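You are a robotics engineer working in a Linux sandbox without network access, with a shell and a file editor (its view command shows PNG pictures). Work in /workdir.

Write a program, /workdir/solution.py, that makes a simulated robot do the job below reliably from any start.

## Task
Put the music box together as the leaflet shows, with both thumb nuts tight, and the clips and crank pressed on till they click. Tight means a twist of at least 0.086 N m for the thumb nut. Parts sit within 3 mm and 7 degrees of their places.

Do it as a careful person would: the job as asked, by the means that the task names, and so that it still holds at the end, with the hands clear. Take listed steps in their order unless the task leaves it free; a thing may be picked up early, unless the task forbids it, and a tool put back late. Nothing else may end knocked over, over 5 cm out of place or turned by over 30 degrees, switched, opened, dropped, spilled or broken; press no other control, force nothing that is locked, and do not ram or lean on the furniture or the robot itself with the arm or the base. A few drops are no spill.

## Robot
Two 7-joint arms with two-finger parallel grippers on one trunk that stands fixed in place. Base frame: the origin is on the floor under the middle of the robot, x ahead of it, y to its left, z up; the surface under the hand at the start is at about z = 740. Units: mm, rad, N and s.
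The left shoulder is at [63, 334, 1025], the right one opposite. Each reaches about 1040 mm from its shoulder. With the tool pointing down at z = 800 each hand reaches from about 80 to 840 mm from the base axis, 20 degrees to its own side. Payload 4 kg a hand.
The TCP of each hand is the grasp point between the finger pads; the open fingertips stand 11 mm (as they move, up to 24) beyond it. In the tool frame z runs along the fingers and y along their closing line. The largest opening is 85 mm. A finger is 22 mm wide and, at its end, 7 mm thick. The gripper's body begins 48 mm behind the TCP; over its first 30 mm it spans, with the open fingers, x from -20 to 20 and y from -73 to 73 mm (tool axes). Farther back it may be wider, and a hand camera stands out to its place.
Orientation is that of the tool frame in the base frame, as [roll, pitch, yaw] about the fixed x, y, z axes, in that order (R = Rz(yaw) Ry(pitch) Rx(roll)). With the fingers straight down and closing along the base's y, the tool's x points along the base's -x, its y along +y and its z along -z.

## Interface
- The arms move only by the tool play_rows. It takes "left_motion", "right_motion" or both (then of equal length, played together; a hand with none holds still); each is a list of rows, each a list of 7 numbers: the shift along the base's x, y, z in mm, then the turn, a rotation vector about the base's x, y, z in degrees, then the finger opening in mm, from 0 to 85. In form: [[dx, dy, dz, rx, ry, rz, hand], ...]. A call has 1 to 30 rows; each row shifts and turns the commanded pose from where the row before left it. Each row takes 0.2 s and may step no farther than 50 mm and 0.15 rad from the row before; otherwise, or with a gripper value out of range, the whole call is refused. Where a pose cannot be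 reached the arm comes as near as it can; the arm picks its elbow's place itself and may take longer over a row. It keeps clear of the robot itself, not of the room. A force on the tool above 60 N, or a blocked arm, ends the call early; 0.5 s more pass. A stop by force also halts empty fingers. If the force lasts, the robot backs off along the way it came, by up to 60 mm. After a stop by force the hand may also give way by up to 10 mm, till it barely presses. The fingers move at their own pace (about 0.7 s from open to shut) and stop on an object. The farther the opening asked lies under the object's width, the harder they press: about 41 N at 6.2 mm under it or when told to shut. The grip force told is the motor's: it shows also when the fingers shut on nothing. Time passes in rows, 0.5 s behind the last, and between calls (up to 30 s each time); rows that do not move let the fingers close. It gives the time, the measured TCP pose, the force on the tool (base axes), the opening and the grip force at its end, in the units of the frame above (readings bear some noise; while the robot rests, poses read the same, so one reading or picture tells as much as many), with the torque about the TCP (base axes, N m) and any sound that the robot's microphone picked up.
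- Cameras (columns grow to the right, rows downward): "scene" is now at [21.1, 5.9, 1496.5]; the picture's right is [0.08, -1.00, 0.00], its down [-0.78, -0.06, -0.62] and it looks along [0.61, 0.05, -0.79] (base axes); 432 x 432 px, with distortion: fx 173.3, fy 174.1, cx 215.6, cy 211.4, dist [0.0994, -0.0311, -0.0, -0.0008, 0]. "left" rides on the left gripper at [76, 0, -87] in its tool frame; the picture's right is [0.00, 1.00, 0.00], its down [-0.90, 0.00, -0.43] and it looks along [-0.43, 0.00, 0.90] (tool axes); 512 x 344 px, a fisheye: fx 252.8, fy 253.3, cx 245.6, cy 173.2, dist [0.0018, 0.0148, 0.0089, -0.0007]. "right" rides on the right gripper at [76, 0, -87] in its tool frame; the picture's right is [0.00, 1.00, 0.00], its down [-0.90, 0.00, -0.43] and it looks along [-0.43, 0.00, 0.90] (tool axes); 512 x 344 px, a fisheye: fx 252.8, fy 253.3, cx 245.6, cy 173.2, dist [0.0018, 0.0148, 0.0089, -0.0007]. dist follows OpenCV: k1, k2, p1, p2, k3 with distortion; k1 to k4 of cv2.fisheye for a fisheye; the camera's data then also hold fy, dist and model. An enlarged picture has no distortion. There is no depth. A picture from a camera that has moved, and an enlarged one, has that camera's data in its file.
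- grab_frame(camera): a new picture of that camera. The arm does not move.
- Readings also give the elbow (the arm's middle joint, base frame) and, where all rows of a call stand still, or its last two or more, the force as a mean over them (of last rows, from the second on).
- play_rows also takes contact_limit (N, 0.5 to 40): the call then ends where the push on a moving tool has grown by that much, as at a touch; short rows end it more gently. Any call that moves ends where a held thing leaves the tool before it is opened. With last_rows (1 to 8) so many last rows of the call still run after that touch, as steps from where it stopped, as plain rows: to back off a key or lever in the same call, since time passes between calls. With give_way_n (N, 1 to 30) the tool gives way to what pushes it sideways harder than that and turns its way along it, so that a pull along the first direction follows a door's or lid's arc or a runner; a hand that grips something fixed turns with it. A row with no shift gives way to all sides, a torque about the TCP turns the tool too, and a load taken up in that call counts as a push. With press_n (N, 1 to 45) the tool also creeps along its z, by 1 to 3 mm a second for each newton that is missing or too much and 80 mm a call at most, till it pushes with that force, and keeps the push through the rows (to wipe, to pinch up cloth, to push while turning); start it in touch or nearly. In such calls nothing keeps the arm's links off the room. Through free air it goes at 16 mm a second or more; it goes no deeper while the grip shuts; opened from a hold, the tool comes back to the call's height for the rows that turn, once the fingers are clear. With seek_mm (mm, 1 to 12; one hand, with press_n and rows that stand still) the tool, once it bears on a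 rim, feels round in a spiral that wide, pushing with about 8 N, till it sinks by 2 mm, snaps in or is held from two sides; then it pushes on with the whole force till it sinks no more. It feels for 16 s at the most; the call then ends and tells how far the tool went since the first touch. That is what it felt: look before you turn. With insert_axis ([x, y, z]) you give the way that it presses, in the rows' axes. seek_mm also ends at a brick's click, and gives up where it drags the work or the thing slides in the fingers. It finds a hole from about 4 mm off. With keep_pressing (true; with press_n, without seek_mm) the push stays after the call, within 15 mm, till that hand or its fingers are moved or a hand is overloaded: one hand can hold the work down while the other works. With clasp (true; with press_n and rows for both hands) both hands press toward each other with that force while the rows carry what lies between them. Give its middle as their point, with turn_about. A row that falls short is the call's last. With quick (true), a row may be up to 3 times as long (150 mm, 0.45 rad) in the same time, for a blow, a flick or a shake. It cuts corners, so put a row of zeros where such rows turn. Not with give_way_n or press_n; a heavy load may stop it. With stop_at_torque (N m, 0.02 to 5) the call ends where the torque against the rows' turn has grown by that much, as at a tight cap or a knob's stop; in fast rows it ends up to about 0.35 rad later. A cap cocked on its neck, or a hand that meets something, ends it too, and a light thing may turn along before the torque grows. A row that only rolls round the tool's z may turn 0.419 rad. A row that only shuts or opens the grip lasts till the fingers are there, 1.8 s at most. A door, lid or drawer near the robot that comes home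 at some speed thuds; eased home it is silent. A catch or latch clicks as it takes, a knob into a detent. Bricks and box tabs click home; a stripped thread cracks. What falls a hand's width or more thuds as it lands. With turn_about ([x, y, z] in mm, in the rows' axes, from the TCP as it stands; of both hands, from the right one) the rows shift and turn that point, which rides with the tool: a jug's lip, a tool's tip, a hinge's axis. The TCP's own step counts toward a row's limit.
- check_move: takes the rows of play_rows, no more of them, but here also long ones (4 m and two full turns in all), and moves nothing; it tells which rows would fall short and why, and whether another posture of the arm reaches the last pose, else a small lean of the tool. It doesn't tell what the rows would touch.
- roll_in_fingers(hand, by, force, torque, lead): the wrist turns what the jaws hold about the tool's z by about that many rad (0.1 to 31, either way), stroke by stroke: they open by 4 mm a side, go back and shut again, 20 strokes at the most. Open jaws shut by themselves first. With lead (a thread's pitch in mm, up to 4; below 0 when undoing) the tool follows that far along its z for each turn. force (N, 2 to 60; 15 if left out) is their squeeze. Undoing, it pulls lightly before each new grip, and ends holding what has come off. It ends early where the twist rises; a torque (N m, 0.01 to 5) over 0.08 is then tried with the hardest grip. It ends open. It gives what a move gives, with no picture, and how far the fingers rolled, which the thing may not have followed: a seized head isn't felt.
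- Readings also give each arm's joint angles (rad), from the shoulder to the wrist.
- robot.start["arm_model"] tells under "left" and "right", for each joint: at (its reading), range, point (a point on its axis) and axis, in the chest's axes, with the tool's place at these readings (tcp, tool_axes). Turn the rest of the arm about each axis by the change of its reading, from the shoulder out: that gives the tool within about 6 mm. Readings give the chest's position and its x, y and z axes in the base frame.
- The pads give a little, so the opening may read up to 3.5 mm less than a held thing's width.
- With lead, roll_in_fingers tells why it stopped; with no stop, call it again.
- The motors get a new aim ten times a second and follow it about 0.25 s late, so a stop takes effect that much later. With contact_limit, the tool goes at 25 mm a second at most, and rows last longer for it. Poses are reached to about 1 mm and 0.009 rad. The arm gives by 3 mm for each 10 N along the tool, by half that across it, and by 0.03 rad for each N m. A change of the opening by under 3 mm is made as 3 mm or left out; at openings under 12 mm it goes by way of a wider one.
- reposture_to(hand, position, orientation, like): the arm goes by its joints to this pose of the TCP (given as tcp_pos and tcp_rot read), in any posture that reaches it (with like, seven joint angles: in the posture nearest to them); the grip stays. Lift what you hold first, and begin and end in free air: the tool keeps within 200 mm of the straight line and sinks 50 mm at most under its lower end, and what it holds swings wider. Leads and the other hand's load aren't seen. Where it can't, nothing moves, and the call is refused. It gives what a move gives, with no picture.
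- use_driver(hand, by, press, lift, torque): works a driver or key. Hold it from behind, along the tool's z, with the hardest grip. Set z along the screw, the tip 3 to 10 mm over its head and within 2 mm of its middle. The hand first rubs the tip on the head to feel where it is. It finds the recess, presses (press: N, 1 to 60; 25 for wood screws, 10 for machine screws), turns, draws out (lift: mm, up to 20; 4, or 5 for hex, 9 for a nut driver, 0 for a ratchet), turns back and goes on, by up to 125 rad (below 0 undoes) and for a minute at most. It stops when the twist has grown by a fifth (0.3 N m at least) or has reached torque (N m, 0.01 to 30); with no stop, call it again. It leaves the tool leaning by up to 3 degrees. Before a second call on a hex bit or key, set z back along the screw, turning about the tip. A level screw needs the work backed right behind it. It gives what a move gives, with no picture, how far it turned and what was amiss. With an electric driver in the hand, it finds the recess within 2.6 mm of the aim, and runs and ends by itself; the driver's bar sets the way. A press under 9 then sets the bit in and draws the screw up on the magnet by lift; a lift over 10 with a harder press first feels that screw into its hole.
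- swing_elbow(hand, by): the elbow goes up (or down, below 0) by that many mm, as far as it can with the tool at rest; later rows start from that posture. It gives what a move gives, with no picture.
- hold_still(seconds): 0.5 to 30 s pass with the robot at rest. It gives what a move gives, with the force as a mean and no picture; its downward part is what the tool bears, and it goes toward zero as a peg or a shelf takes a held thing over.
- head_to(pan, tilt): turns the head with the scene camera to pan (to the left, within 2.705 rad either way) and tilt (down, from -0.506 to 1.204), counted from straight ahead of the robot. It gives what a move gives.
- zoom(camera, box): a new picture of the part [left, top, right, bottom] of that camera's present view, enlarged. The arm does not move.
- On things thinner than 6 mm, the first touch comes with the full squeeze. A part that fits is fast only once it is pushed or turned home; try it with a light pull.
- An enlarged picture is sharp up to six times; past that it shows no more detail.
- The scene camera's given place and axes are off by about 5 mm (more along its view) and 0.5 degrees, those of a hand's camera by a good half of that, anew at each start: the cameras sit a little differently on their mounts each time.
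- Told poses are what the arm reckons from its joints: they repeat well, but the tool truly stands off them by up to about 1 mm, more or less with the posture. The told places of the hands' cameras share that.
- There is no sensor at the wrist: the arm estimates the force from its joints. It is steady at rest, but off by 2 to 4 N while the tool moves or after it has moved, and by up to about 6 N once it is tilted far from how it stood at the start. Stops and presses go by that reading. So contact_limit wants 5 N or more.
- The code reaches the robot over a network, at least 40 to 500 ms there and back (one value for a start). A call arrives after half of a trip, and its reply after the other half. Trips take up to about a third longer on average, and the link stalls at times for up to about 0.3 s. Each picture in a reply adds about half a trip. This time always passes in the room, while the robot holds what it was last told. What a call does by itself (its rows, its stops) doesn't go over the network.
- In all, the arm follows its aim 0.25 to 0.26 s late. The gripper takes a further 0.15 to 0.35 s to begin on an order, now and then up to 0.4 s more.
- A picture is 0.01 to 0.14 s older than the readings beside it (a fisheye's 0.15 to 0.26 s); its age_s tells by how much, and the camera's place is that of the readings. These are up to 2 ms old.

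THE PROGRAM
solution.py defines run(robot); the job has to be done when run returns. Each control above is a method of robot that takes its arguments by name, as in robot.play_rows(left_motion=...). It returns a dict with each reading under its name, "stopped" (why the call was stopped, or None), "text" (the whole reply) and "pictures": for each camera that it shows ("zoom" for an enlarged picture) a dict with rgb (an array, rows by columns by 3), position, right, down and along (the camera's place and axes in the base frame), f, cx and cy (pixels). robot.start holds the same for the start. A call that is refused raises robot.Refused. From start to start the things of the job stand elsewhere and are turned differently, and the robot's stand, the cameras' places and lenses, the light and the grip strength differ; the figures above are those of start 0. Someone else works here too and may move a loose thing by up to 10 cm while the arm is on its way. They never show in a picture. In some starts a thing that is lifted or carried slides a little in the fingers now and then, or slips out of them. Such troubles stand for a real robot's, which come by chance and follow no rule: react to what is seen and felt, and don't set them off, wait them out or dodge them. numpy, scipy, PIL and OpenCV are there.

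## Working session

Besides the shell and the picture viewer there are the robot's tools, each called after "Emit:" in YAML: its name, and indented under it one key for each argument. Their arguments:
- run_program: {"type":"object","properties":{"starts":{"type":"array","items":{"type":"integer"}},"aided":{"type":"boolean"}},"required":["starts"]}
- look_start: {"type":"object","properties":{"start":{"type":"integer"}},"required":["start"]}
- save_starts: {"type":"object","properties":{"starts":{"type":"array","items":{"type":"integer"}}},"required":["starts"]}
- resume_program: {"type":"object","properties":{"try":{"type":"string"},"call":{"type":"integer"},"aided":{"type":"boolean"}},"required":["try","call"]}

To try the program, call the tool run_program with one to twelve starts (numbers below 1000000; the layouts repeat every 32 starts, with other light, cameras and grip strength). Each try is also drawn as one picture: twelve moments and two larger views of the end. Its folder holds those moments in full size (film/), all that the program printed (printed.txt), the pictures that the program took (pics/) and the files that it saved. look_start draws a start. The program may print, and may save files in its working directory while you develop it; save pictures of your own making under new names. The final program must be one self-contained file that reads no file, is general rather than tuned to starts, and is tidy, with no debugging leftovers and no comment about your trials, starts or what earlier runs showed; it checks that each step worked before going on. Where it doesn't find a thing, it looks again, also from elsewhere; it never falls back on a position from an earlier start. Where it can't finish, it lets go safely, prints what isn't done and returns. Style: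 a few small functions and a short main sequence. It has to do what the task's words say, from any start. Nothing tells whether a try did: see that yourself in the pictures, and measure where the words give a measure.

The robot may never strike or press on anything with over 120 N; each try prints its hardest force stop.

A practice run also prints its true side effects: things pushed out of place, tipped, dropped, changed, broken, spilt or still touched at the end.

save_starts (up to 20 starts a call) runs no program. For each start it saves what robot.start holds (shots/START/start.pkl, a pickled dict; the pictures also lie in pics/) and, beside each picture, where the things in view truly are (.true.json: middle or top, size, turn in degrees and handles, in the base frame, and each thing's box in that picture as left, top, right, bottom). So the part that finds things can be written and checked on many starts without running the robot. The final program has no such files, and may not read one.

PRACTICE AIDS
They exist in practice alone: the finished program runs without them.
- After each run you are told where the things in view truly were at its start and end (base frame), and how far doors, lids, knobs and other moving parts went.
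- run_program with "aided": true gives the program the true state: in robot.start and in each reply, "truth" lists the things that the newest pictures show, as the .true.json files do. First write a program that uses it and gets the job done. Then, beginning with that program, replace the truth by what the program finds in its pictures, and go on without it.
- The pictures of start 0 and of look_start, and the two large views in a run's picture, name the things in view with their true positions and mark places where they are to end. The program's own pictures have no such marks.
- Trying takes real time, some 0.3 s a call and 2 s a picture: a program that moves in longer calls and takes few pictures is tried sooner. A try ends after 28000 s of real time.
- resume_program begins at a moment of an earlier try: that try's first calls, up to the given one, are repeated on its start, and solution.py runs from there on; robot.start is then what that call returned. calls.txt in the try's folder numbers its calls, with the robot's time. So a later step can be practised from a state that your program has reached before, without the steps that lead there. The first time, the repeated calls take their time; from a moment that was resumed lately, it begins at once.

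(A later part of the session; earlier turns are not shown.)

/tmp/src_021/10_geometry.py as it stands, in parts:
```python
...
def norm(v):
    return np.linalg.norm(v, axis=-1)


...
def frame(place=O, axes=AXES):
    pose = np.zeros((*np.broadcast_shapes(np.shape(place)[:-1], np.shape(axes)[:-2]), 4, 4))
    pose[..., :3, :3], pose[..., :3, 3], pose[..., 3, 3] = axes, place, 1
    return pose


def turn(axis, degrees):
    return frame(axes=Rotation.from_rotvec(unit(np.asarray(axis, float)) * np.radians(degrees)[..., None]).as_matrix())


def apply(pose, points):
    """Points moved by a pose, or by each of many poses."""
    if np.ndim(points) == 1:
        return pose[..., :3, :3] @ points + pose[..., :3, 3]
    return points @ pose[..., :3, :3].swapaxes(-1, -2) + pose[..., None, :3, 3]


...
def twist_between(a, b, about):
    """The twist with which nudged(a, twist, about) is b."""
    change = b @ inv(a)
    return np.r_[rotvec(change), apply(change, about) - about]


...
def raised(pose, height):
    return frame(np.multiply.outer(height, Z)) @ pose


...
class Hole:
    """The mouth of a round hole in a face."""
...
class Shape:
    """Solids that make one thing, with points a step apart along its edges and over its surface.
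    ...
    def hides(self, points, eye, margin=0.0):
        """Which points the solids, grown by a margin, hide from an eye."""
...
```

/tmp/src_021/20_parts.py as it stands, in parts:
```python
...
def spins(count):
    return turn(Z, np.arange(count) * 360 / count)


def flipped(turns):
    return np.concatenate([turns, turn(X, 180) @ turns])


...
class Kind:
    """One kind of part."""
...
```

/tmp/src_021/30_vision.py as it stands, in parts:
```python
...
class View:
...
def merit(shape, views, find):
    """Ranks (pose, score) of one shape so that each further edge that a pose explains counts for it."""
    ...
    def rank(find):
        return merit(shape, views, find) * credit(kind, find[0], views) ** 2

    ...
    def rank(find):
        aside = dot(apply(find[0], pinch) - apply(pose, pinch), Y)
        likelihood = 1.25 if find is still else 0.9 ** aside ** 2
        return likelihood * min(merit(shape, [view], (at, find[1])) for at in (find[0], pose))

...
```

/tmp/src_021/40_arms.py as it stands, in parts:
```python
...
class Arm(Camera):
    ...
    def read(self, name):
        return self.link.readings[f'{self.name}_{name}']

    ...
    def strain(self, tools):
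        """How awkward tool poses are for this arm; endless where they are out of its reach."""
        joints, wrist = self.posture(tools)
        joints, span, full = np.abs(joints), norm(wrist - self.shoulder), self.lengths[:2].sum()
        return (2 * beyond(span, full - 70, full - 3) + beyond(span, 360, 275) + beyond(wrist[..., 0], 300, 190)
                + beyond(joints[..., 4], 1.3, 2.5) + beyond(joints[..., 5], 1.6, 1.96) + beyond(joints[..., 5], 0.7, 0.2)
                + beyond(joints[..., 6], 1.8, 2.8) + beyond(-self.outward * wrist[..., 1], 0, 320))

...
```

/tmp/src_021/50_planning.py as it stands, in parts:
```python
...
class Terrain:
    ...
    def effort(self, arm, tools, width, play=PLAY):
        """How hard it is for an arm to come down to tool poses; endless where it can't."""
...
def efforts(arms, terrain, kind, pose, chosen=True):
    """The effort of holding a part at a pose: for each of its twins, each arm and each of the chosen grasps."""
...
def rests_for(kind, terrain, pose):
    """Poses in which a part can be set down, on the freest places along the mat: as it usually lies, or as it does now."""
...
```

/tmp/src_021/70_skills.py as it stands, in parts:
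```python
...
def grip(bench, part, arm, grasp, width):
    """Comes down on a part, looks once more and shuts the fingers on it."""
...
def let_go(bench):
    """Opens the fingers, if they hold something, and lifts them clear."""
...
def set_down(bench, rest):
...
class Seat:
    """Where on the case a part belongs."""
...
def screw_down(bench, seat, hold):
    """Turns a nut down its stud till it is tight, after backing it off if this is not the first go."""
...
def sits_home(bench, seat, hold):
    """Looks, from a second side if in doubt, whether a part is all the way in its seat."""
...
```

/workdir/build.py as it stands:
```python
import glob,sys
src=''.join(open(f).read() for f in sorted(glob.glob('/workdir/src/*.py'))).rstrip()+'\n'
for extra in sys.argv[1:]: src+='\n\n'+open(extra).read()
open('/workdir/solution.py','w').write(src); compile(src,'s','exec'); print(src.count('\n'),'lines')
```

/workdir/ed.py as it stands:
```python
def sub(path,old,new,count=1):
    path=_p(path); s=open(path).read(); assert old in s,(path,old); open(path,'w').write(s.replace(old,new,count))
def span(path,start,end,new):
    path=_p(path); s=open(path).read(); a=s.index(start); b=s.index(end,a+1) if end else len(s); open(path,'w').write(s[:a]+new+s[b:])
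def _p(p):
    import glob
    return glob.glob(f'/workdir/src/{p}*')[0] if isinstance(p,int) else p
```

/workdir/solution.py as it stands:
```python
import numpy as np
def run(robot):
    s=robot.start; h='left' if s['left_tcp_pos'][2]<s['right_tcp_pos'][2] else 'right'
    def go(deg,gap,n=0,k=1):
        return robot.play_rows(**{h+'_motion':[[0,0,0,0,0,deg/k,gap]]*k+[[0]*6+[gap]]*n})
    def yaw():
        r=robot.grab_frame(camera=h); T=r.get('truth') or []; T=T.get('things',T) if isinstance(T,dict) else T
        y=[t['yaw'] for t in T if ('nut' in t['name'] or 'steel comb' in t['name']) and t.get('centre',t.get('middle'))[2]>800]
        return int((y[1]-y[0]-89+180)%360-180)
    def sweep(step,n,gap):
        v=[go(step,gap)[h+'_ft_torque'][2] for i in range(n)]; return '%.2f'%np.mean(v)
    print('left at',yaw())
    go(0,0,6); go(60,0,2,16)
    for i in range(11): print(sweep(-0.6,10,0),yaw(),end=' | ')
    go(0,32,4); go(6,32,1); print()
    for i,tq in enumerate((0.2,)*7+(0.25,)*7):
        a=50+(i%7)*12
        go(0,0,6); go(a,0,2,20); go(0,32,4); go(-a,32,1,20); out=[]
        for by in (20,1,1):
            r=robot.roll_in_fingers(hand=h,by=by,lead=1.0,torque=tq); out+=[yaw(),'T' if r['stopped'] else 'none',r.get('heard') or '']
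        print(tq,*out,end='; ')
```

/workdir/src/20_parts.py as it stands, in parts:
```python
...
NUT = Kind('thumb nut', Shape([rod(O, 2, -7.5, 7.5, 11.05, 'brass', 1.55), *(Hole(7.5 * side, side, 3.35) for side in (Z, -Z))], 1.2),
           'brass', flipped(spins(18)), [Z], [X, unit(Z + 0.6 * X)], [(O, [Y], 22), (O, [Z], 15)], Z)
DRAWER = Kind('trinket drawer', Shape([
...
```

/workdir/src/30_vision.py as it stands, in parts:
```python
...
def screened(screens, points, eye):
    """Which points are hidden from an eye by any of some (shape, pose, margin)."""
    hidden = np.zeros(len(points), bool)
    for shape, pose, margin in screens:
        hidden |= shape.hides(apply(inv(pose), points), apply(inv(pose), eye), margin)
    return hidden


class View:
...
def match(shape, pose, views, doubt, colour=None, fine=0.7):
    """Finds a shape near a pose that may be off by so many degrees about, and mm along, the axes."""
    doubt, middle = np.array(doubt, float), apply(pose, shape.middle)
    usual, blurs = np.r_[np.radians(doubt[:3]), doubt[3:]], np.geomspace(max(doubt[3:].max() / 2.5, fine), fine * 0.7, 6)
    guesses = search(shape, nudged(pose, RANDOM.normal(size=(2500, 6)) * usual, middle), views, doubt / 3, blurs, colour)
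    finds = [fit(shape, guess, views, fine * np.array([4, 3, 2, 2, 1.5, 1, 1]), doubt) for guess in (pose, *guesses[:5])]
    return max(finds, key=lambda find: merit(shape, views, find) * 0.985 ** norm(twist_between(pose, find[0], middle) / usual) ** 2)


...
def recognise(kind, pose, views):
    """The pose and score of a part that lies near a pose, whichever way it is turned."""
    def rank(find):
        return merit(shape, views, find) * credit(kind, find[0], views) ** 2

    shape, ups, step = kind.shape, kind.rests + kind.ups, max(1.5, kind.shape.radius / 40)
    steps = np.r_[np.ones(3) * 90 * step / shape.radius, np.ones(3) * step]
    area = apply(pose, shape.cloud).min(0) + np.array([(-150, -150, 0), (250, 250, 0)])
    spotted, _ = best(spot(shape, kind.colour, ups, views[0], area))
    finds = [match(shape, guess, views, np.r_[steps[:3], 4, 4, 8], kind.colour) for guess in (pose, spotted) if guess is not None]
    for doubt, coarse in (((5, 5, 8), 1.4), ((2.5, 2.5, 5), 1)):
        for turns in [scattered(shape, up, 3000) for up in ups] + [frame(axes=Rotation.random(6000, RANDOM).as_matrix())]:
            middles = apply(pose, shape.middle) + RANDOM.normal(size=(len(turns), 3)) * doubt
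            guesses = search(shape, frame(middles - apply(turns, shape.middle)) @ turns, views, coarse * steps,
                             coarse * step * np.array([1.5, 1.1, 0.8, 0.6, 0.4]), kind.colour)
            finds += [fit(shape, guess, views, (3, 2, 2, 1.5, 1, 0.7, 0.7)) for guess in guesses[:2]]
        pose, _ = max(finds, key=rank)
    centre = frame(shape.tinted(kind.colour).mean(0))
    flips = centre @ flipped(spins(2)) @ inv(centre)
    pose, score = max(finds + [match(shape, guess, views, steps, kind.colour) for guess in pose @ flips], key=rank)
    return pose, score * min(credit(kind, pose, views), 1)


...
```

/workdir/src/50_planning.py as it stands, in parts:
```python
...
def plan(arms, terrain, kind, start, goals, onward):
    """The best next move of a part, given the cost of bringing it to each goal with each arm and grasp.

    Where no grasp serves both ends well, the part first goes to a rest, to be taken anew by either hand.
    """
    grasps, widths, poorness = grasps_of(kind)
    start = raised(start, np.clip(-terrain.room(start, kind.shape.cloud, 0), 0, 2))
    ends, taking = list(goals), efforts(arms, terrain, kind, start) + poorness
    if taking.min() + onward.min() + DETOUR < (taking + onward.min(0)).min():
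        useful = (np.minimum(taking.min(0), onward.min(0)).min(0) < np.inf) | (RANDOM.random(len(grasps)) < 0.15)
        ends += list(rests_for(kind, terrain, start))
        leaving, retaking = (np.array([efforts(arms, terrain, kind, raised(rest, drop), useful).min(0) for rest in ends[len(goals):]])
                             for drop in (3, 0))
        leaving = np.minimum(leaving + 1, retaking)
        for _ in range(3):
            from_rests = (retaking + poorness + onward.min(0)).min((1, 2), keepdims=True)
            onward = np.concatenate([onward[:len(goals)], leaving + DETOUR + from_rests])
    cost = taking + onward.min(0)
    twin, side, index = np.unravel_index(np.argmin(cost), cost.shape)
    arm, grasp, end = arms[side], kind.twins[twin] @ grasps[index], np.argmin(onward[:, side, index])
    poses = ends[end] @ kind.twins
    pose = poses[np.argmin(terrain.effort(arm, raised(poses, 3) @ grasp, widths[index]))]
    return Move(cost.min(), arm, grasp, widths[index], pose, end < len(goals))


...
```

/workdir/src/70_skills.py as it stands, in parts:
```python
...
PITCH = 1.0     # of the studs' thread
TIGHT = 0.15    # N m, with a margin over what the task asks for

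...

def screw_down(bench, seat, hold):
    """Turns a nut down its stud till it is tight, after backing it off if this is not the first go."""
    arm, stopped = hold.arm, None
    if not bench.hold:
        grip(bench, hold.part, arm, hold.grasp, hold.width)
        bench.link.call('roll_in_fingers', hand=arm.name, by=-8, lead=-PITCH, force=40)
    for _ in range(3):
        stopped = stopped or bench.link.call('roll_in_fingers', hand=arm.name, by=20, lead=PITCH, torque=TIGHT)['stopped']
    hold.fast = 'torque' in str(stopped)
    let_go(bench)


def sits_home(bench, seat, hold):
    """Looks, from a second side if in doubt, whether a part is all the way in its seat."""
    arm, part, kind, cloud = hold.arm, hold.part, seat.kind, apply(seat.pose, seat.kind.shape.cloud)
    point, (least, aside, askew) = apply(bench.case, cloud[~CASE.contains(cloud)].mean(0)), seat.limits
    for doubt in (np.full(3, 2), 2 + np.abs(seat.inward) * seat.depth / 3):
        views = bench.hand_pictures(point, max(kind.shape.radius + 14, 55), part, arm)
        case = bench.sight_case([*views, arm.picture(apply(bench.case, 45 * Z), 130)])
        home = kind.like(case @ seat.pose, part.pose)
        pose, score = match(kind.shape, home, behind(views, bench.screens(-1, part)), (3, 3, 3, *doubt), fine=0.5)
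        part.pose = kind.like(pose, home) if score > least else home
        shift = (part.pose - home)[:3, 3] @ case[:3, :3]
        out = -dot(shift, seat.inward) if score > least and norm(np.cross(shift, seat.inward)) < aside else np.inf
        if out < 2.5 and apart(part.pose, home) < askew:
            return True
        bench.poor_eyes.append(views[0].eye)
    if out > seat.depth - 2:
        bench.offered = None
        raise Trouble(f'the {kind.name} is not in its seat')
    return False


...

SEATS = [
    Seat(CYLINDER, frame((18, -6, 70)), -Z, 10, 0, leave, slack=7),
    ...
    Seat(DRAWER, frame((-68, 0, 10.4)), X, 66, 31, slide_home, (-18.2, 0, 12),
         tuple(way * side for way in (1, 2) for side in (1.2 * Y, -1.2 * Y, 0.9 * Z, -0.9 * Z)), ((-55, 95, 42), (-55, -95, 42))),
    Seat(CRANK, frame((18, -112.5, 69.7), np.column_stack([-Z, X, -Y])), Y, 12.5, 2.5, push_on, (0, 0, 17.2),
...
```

```bash
cd /workdir && python3 - <<'EOF'
s=open('solution.py').read()
s=s.replace("(0.2,)*7+(0.25,)*7","(0.18,)*7").replace("(20,1,1)","(20,20)")
s=s.replace("""y=[t['yaw'] for t in T if ('nut' in t['name'] or 'steel comb' in t['name']) and t.get('centre',t.get('middle'))[2]>800]
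        return int((y[1]-y[0]-89+180)%360-180)""","""return [int(t['yaw']) for t in T if ('nut' in t['name'] or 'steel comb' in t['name']) and t.get('centre',t.get('middle'))[2]>800]""")
s+="""    print()
    for tq in (0.3,0.4,0.5):
        r=robot.roll_in_fingers(hand=h,by=0.6,lead=1.0,torque=tq); print(tq,yaw(),'T' if r['stopped'] else 'none',r.get('heard') or '',end='; ')
"""
open('solution.py','w').write(s)
EOF
```

```text
(no output)
```

Emit:
resume_program:
  try: "021_start42"
  call: 337
  aided: true

```text
start 42: the program ran to its end; ended at 1589 s after 188 calls; force stops 0; side effects: none; picture: runs/027_start42/film.png
truly, at the start (base frame, mm): pin cylinder middle [704.0, 227.0, 772.0], turned 3.0 degrees; comb block middle [482.0, -42.0, 758.0], turned -19.0 degrees; steel comb middle [526.0, 126.0, 759.0], turned -87.0 degrees; flywheel middle [515.0, -112.0, 767.0], turned -54.0 degrees; trinket drawer middle [533.0, -508.0, 761.0], turned -127.0 degrees; clear cover middle [690.0, -401.0, 789.0], turned 60.0 degrees; bearing clip middle [439.0, 142.0, 748.0], turned 11.0 degrees; bearing clip middle [525.0, 251.0, 754.0], turned -78.0 degrees; thumb nut middle [771.0, 91.0, 755.0], turned -9.0 degrees; thumb nut middle [507.0, 47.0, 755.0], turned 123.0 degrees; crank middle [528.0, -397.0, 763.0], turned 156.0 degrees; music box work board middle [621.0, -79.0, 758.0], turned -87.0 degrees; music box case middle [666.0, -77.0, 789.0], turned -87.0 degrees
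truly, at the end (base frame, mm): pin cylinder middle [686.0, -109.0, 818.0], turned 3.0 degrees; comb block middle [633.0, -86.0, 804.0], turned -87.0 degrees; steel comb middle [644.0, -85.0, 817.0], turned -87.0 degrees; flywheel middle [637.0, -9.0, 813.0], turned 7.0 degrees; trinket drawer middle [534.0, -510.0, 760.0], turned -126.0 degrees; clear cover middle [690.0, -401.0, 789.0], turned 60.0 degrees; bearing clip middle [688.0, -137.0, 825.0], turned 94.0 degrees; bearing clip middle [682.0, -26.0, 825.0], turned 93.0 degrees; thumb nut middle [771.0, 92.0, 755.0], turned -9.0 degrees; thumb nut middle [632.0, -62.0, 827.0], turned -158.0 degrees; crank middle [528.0, -397.0, 763.0], turned 156.0 degrees; music box case middle [667.0, -77.0, 789.0], turned -87.0 degrees; music box work board middle [622.0, -79.0, 758.0], turned -87.0 degrees; music box leaflet middle [967.0, -143.0, 873.0], turned -100.0 degrees
left at [-87, -145]
-0.06 [-87, -91] | -0.08 [-87, -96] | -0.09 [-87, -102] | -0.05 [-87, -108] | -0.09 [-87, -115] | -0.10 [-87, -120] | -0.08 [-87, -126] | 0.01 [-87, -132] | -0.04 [-87, -138] | 0.04 [-87, -143] | 0.17 [-87, -148] | 
0.18 [-87, -145] T  [-87, -147] T ; 0.18 [-87, -148] T  [-87, -150] T ; 0.18 [-87, -155] T  [-87, -157] T ; 0.18 [-87, -146] T  [-87, -148] T ; 0.18 [-87, -154] T  [-87, -156] T ; 0.18 [-87, -154] T  [-87, -156] T ; 0.18 [-87, -146] T  [-87, -150] T ; 
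0.3 [-87, -156] T ; 0.4 [-87, -158] none ; 0.5 [-87, -158] none ;
```

Emit:
resume_program:
  try: "021_start51"
  call: 324
  aided: true

```text
start 51: the program ran to its end; ended at 1402 s after 188 calls; force stops 0; side effects: none; picture: runs/028_start51/film.png
truly, at the start (base frame, mm): pin cylinder middle [678.0, 366.0, 772.0], turned 5.0 degrees; comb block middle [609.0, 334.0, 758.0], turned 146.0 degrees; steel comb middle [504.0, 259.0, 759.0], turned -85.0 degrees; flywheel middle [472.0, 77.0, 767.0], turned 135.0 degrees; trinket drawer middle [501.0, -244.0, 761.0], turned 66.0 degrees; clear cover middle [770.0, -244.0, 789.0], turned -174.0 degrees; bearing clip middle [610.0, 273.0, 754.0], turned -24.0 degrees; bearing clip middle [751.0, 147.0, 754.0], turned -25.0 degrees; thumb nut middle [407.0, 331.0, 748.0], turned -168.0 degrees; thumb nut middle [512.0, 194.0, 755.0], turned 150.0 degrees; crank middle [596.0, -213.0, 763.0], turned 36.0 degrees; music box case middle [650.0, 61.0, 789.0], turned -85.0 degrees; music box work board middle [606.0, 57.0, 758.0], turned -85.0 degrees
truly, at the end (base frame, mm): pin cylinder middle [671.0, 30.0, 818.0], turned 6.0 degrees; comb block middle [617.0, 51.0, 804.0], turned 95.0 degrees; steel comb middle [628.0, 52.0, 817.0], turned -85.0 degrees; flywheel middle [618.0, 129.0, 813.0], turned 90.0 degrees; trinket drawer middle [501.0, -244.0, 761.0], turned 66.0 degrees; clear cover middle [770.0, -244.0, 789.0], turned -174.0 degrees; bearing clip middle [663.0, 114.0, 825.0], turned 94.0 degrees; bearing clip middle [674.0, 2.0, 825.0], turned -85.0 degrees; thumb nut middle [407.0, 331.0, 748.0], turned -168.0 degrees; thumb nut middle [615.0, 75.0, 827.0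], turned 168.0 degrees; crank middle [597.0, -213.0, 763.0], turned 36.0 degrees; music box case middle [650.0, 62.0, 789.0], turned -85.0 degrees; music box work board middle [606.0, 57.0, 758.0], turned -85.0 degrees; music box leaflet middle [943.0, 78.0, 873.0], turned -99.0 degrees
left at [-85, -175]
-0.11 [-85, -121] | -0.16 [-85, -126] | -0.08 [-85, -132] | -0.14 [-85, -139] | 0.01 [-85, -144] | 0.04 [-85, -150] | -0.12 [-85, -156] | -0.08 [-85, -162] | -0.06 [-85, -168] | 0.04 [-85, -173] | -0.04 [-85, -179] | 
0.18 [-85, -176] T  [-85, -179] T ; 0.18 [-85, 176] T  [-85, 168] T ; 0.18 [-85, -178] T  [-85, 180] T ; 0.18 [-85, -179] T  [-85, 178] T ; 0.18 [-85, -177] T  [-85, -179] T ; 0.18 [-85, 179] T  [-85, 171] T ; 0.18 [-85, -177] T  [-85, -179] T ; 
0.3 [-85, 174] T ; 0.4 [-85, 168] T ; 0.5 [-85, 168] none ;
```

```bash
cd /workdir && cat > e.py <<'EOF'
from ed import *
span(70,'def screw_down(','def sits_home(','''def screw_down(bench, seat, hold):
    """Turns a nut down its stud till it is tight, after backing it off if this is not the first go."""
    def tighten():
        stops = (roll(by=20, lead=PITCH, torque=TIGHT)['stopped'] for _ in range(3))
        return 'torque' in next(filter(None, stops), '')

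    roll = partial(bench.link.call, 'roll_in_fingers', hand=hold.arm.name)
    if not bench.hold:
        grip(bench, hold.part, hold.arm, hold.grasp, hold.width)
        roll(by=-8, lead=-PITCH, force=40)
    hold.fast = tighten() and tighten()     # the twist reads unsteadily, so one stop alone may come early
    let_go(bench)


''')
sub(70,'TIGHT = 0.15 ','TIGHT = 0.18 ')
sub(70,"tuple(way * side for way in (1, 2) for side in (1.2 * Y, -1.2 * Y, 0.9 * Z, -0.9 * Z))","tuple(1.1 * side for side in (-Y, Z, -Z, Y, Z - Y, -Z - Y, Z + Y, Y - Z))")
EOF
python3 e.py && python3 build.py && python3 - <<'EOF'
import ast,re,collections
s=open('/workdir/solution.py').read(); t=ast.parse(s)
w=collections.Counter(re.findall(r'\w+',re.sub(r'""".*?"""|#.*?\n','',s,flags=re.S)))
names=set()
for n in ast.walk(t):
    if isinstance(n,(ast.FunctionDef,ast.ClassDef)): names.add(n.name)
    if isinstance(n,ast.Name) and isinstance(n.ctx,ast.Store): names.add(n.id)
    if isinstance(n,ast.Attribute) and isinstance(n.ctx,ast.Store): names.add(n.attr)
    if isinstance(n,ast.alias): names.add(n.asname or n.name)
print('unused',[n for n in names if w[n]<2])
for f in ast.walk(t):
    if isinstance(f,ast.FunctionDef):
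        st={n.id for n in ast.walk(f) if isinstance(n,ast.Name) and isinstance(n.ctx,ast.Store)}|{a.arg for a in f.args.args}
        ld={n.id for n in ast.walk(f) if isinstance(n,ast.Name) and isinstance(n.ctx,ast.Load)}
        if st-ld-{'_','self'}: print(f.name,st-ld)
        if f.end_lineno-f.lineno>22: print('long',f.name,f.end_lineno-f.lineno)
L=[len(l) for l in s.split('\n')]; print(max(L),sum(l>130 for l in L),sum(l>120 for l in L))
print(re.findall(r'.*(?:open\(|truth|pickle|print\().*',s))
EOF
```

```text
1802 lines
unused ['run']
long fit 27
leave {'hold'}
screw_down {'seat', '_'}
139 11 47
["        print(f'The {seat.kind.name} looks home, but has given no sign that it is fast.')", "                print(f'Trying again: {mishap}.')", "        print('The music box is put together.')", '        print(f\'Stopped: {trouble}. Not fitted: {", ".join(seat.kind.name for seat in SEATS if seat not in done)}.\')']
```

```bash
cd /workdir && awk 'length>130{print FILENAME":"FNR": "$0}' src/*.py; tail -62 src/70_skills.py | head -18
```

```text
src/10_geometry.py:292:             half = np.sqrt(np.maximum(middle ** 2 - (dot(offset, offset) - at ** 2 - (self.rods[:, 8] + margin) ** 2) / square, 0))
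src/10_geometry.py:293:             hidden |= (np.maximum(np.maximum(np.minimum(a, b), middle - half), 0) < np.minimum(np.maximum(a, b), middle + half)).any(1)
src/20_parts.py:71:     Lathe(O, 2, [(0, 1.7), (0.6, 2.35), (24, 2.35)], 'steel'), rod(O, 2, 24, 36, 11, 'red', 1), rod(O, 2, 36, 38, 3, 'red')], 1.2),
src/20_parts.py:72:     'red', spins(24), [unit(X + 0.37 * Z)], [Z, X, -Z], [((0, 0, 30), [Y], 22), ((8, 0, 30), [Z, -Z], 12), ((0, 0, 10), [Y], 4.7)], Z)
src/20_parts.py:74:     Box((-11, -35, -10), (11, 35, 10), 'copper', 0.6), *(Hole(y * Y + 10 * side, side, 3.6) for y in (-24, 24) for side in (Z, -Z))], 2),
src/20_parts.py:80: NUT = Kind('thumb nut', Shape([rod(O, 2, -7.5, 7.5, 11.05, 'brass', 1.55), *(Hole(7.5 * side, side, 3.35) for side in (Z, -Z))], 1.2),
src/30_vision.py:210:     return max(finds, key=lambda find: merit(shape, views, find) * 0.985 ** norm(twist_between(pose, find[0], middle) / usual) ** 2)
src/50_planning.py:51:     pitch, aside, deep = np.array(list(itertools.product(range(0, 360, 15), (-9, -6, -3, 0, 3, 6, 9), (-2.5, -1, 1, 3, 5, 7.5, 11, 15)))).T
src/50_planning.py:112:         leaving, retaking = (np.array([efforts(arms, terrain, kind, raised(rest, drop), useful).min(0) for rest in ends[len(goals):]])
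src/60_bench.py:91:                 kit, score = best(match(both, levelled(case) @ spin, [view], (0.3, 0.3, 2, 8, 8, 8), 'mat', 2) for spin in spins(2))
src/70_skills.py:100:         set_down(bench, rests[np.argmin(np.minimum(terrain.effort(arm, tools, hold.width), 10 + arm.strain(tools) + tools[:, 2, 2]))])
    Seat(DRAWER, frame((-68, 0, 10.4)), X, 66, 31, slide_home, (-18.2, 0, 12),
         tuple(1.1 * side for side in (-Y, Z, -Z, Y, Z - Y, -Z - Y, Z + Y, Y - Z)), ((-55, 95, 42), (-55, -95, 42))),
    Seat(CRANK, frame((18, -112.5, 69.7), np.column_stack([-Z, X, -Y])), Y, 12.5, 2.5, push_on, (0, 0, 17.2),
         tuple(-1.5 * turn(Y, (30, -30, 90, -90, 150, -150))[:, :3, 2]), spins=(0, -15, 15, -30, 30)),
    Seat(COVER, frame(39 * Z), -Z, 50, 0, leave, slack=4, limits=(0.7, 4.5, 1.6))]


def insist(bench, step, *arguments):
    """Does a step; after a mishap it frees the hands and begins that step again."""
    mishap, bench.poor_eyes, bench.doubts = None, [], []
    for _ in range(10):
        try:
            if mishap:
                print(f'Trying again: {mishap}.')
                recover(bench)
            return step(bench, *arguments)
        except Stuck:
            raise
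```

```bash
cd /workdir && cp solution.py /tmp/sol_before.py && cat > e.py <<'EOF'
from ed import *
span(10,"            half = np.sqrt(np.maximum(middle ** 2","        return hidden\n\n    def outline",'''            outside = dot(offset, offset) - at ** 2 - (self.rods[:, 8] + margin) ** 2
            half = np.sqrt(np.maximum(middle ** 2 - outside / square, 0))
            enters, leaves = np.maximum(np.minimum(a, b), middle - half), np.minimum(np.maximum(a, b), middle + half)
            hidden |= (np.maximum(enters, 0) < leaves).any(1)
''')
sub(20,"(24, 2.35)], 'steel'), rod(","(24, 2.35)], 'steel'),\n    rod(")
sub(20,"[Z, X, -Z], [((0, 0, 30)","[Z, X, -Z],\n    [((0, 0, 30)")
sub(20,"'copper', 0.6), *(Hole(","'copper', 0.6),\n    *(Hole(")
sub(20,"NUT = Kind('thumb nut', Shape([rod(","NUT = Kind('thumb nut', Shape([\n    rod(")
sub(20,"           'brass', flipped(spins(18))","    'brass', flipped(spins(18))")
sub(30,'''    doubt, middle = np.array(doubt, float), apply(pose, shape.middle)
''','''    def rank(find):
        return merit(shape, views, find) * 0.985 ** norm(twist_between(pose, find[0], middle) / usual) ** 2

    doubt, middle = np.array(doubt, float), apply(pose, shape.middle)
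''')
sub(30,"max(finds, key=lambda find: merit(shape, views, find) * 0.985 ** norm(twist_between(pose, find[0], middle) / usual) ** 2)","max(finds, key=rank)")
sub(50,"    pitch, aside, deep = np.array(list(itertools.product(range(0, 360, 15), (-9, -6, -3, 0, 3, 6, 9), (-2.5, -1, 1, 3, 5, 7.5, 11, 15)))).T",
"    choices = range(0, 360, 15), range(-9, 10, 3), (-2.5, -1, 1, 3, 5, 7.5, 11, 15)\n    pitch, aside, deep = np.array(list(itertools.product(*choices))).T")
sub(50,'''        ends += list(rests_for(kind, terrain, start))
        leaving, retaking = (np.array([efforts(arms, terrain, kind, raised(rest, drop), useful).min(0) for rest in ends[len(goals):]])
                             for drop in (3, 0))
        leaving = np.minimum(leaving + 1, retaking)
''','''        rests = list(rests_for(kind, terrain, start))
        leaving, retaking = (np.array([efforts(arms, terrain, kind, raised(rest, drop), useful).min(0) for rest in rests])
                             for drop in (3, 0))
        ends, leaving = ends + rests, np.minimum(leaving + 1, retaking)
''')
sub(60,"'mat', 2) for spin in spins(2))","'mat', 2)\n                                  for spin in spins(2))")
sub(70,"        set_down(bench, rests[np.argmin(np.minimum(terrain.effort(arm, tools, hold.width), 10 + arm.strain(tools) + tools[:, 2, 2]))])",
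"        cost = np.minimum(terrain.effort(arm, tools, hold.width), 10 + arm.strain(tools) + tools[:, 2, 2])\n        set_down(bench, rests[np.argmin(cost)])")
span(70,'SEATS = [','def insist','''SEATS = [   # in the leaflet's order
    Seat(CYLINDER, frame((18, -6, 70)), -Z, 10, 0, leave, slack=7),
    *(Seat(CLIP, frame((*post, 68.5)), -Z, 7.5, 2.5, press_on, button=(0, 0, 17),
           asides=tuple(np.outer((-1, 1, 0, -2, 2, 0), 0.6 * X)), limits=(0.5, 2, 6)) for post in POSTS),
    Seat(FLYWHEEL, frame((*BUSH, 46)), -Z, 16, 0, leave),
    Seat(BLOCK, frame((-34, -8, 56)), -Z, 36, 0, leave, limits=(0.5, 4.5, 3)),
    Seat(COMB, frame((-34, -8, 66)), -Z, 16, 5, leave, limits=(0.5, 4.5, 3)),
    *(Seat(NUT, frame((*stud, 79.5)), -Z, 10, 6, screw_down) for stud in STUDS),
    Seat(DRAWER, frame((-68, 0, 10.4)), X, 66, 31, slide_home, button=(-18.2, 0, 12),
         asides=tuple(1.1 * side for side in (-Y, Z, -Z, Y, Z - Y, -Z - Y, Z + Y, Y - Z)),
         sights=((-55, 95, 42), (-55, -95, 42))),
    Seat(CRANK, frame((18, -112.5, 69.7), np.column_stack([-Z, X, -Y])), Y, 12.5, 2.5, push_on, button=(0, 0, 17.2),
         asides=tuple(-1.5 * turn(Y, (30, -30, 90, -90, 150, -150))[:, :3, 2]), spins=(0, -15, 15, -30, 30)),
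    Seat(COVER, frame(39 * Z), -Z, 50, 0, leave, slack=4, limits=(0.7, 4.5, 1.6))]


''')
EOF
python3 e.py && python3 build.py && awk 'length>130' solution.py | wc -l && OMP_NUM_THREADS=1 timeout 500 python3 m_plan2.py 021_start39 | cut -c1-300 && python3 - <<'EOF'
import numpy as np,runpy,sys,importlib.util
def load(p,n):
    sp=importlib.util.spec_from_file_location(n,p); m=importlib.util.module_from_spec(sp); sys.modules[n]=m; sp.loader.exec_module(m); return m
a,b=load('/tmp/sol_before.py','a'),load('/workdir/solution.py','b')
P=np.random.default_rng(0).normal(size=(5000,3))*40
print([(x.shape.hides(P,np.array([100,50,200.]),1)==y.shape.hides(P,np.array([100,50,200.]),1)).all() for x,y in zip(a.KIT,b.KIT)])
EOF
rm -rf __pycache__/solution*; grep -c "development hooks" solution.py; df -h /workdir | tail -1
```

```text
1815 lines
0
021_start39 93s [229.  80. 131.] cyl l0.6|cli l7.4 l2.8|cli l8.2 r2.8|fly r0.0|blo l0.4|com l0.5|nut l0.5|nut l1.0|dra r1.0|cra r1.9|cov r0.0
[np.True_, np.True_, np.True_, np.True_, np.True_, np.True_, np.True_, np.True_, np.True_]
0
/dev/vda        252G   16G   66G  20% /
```

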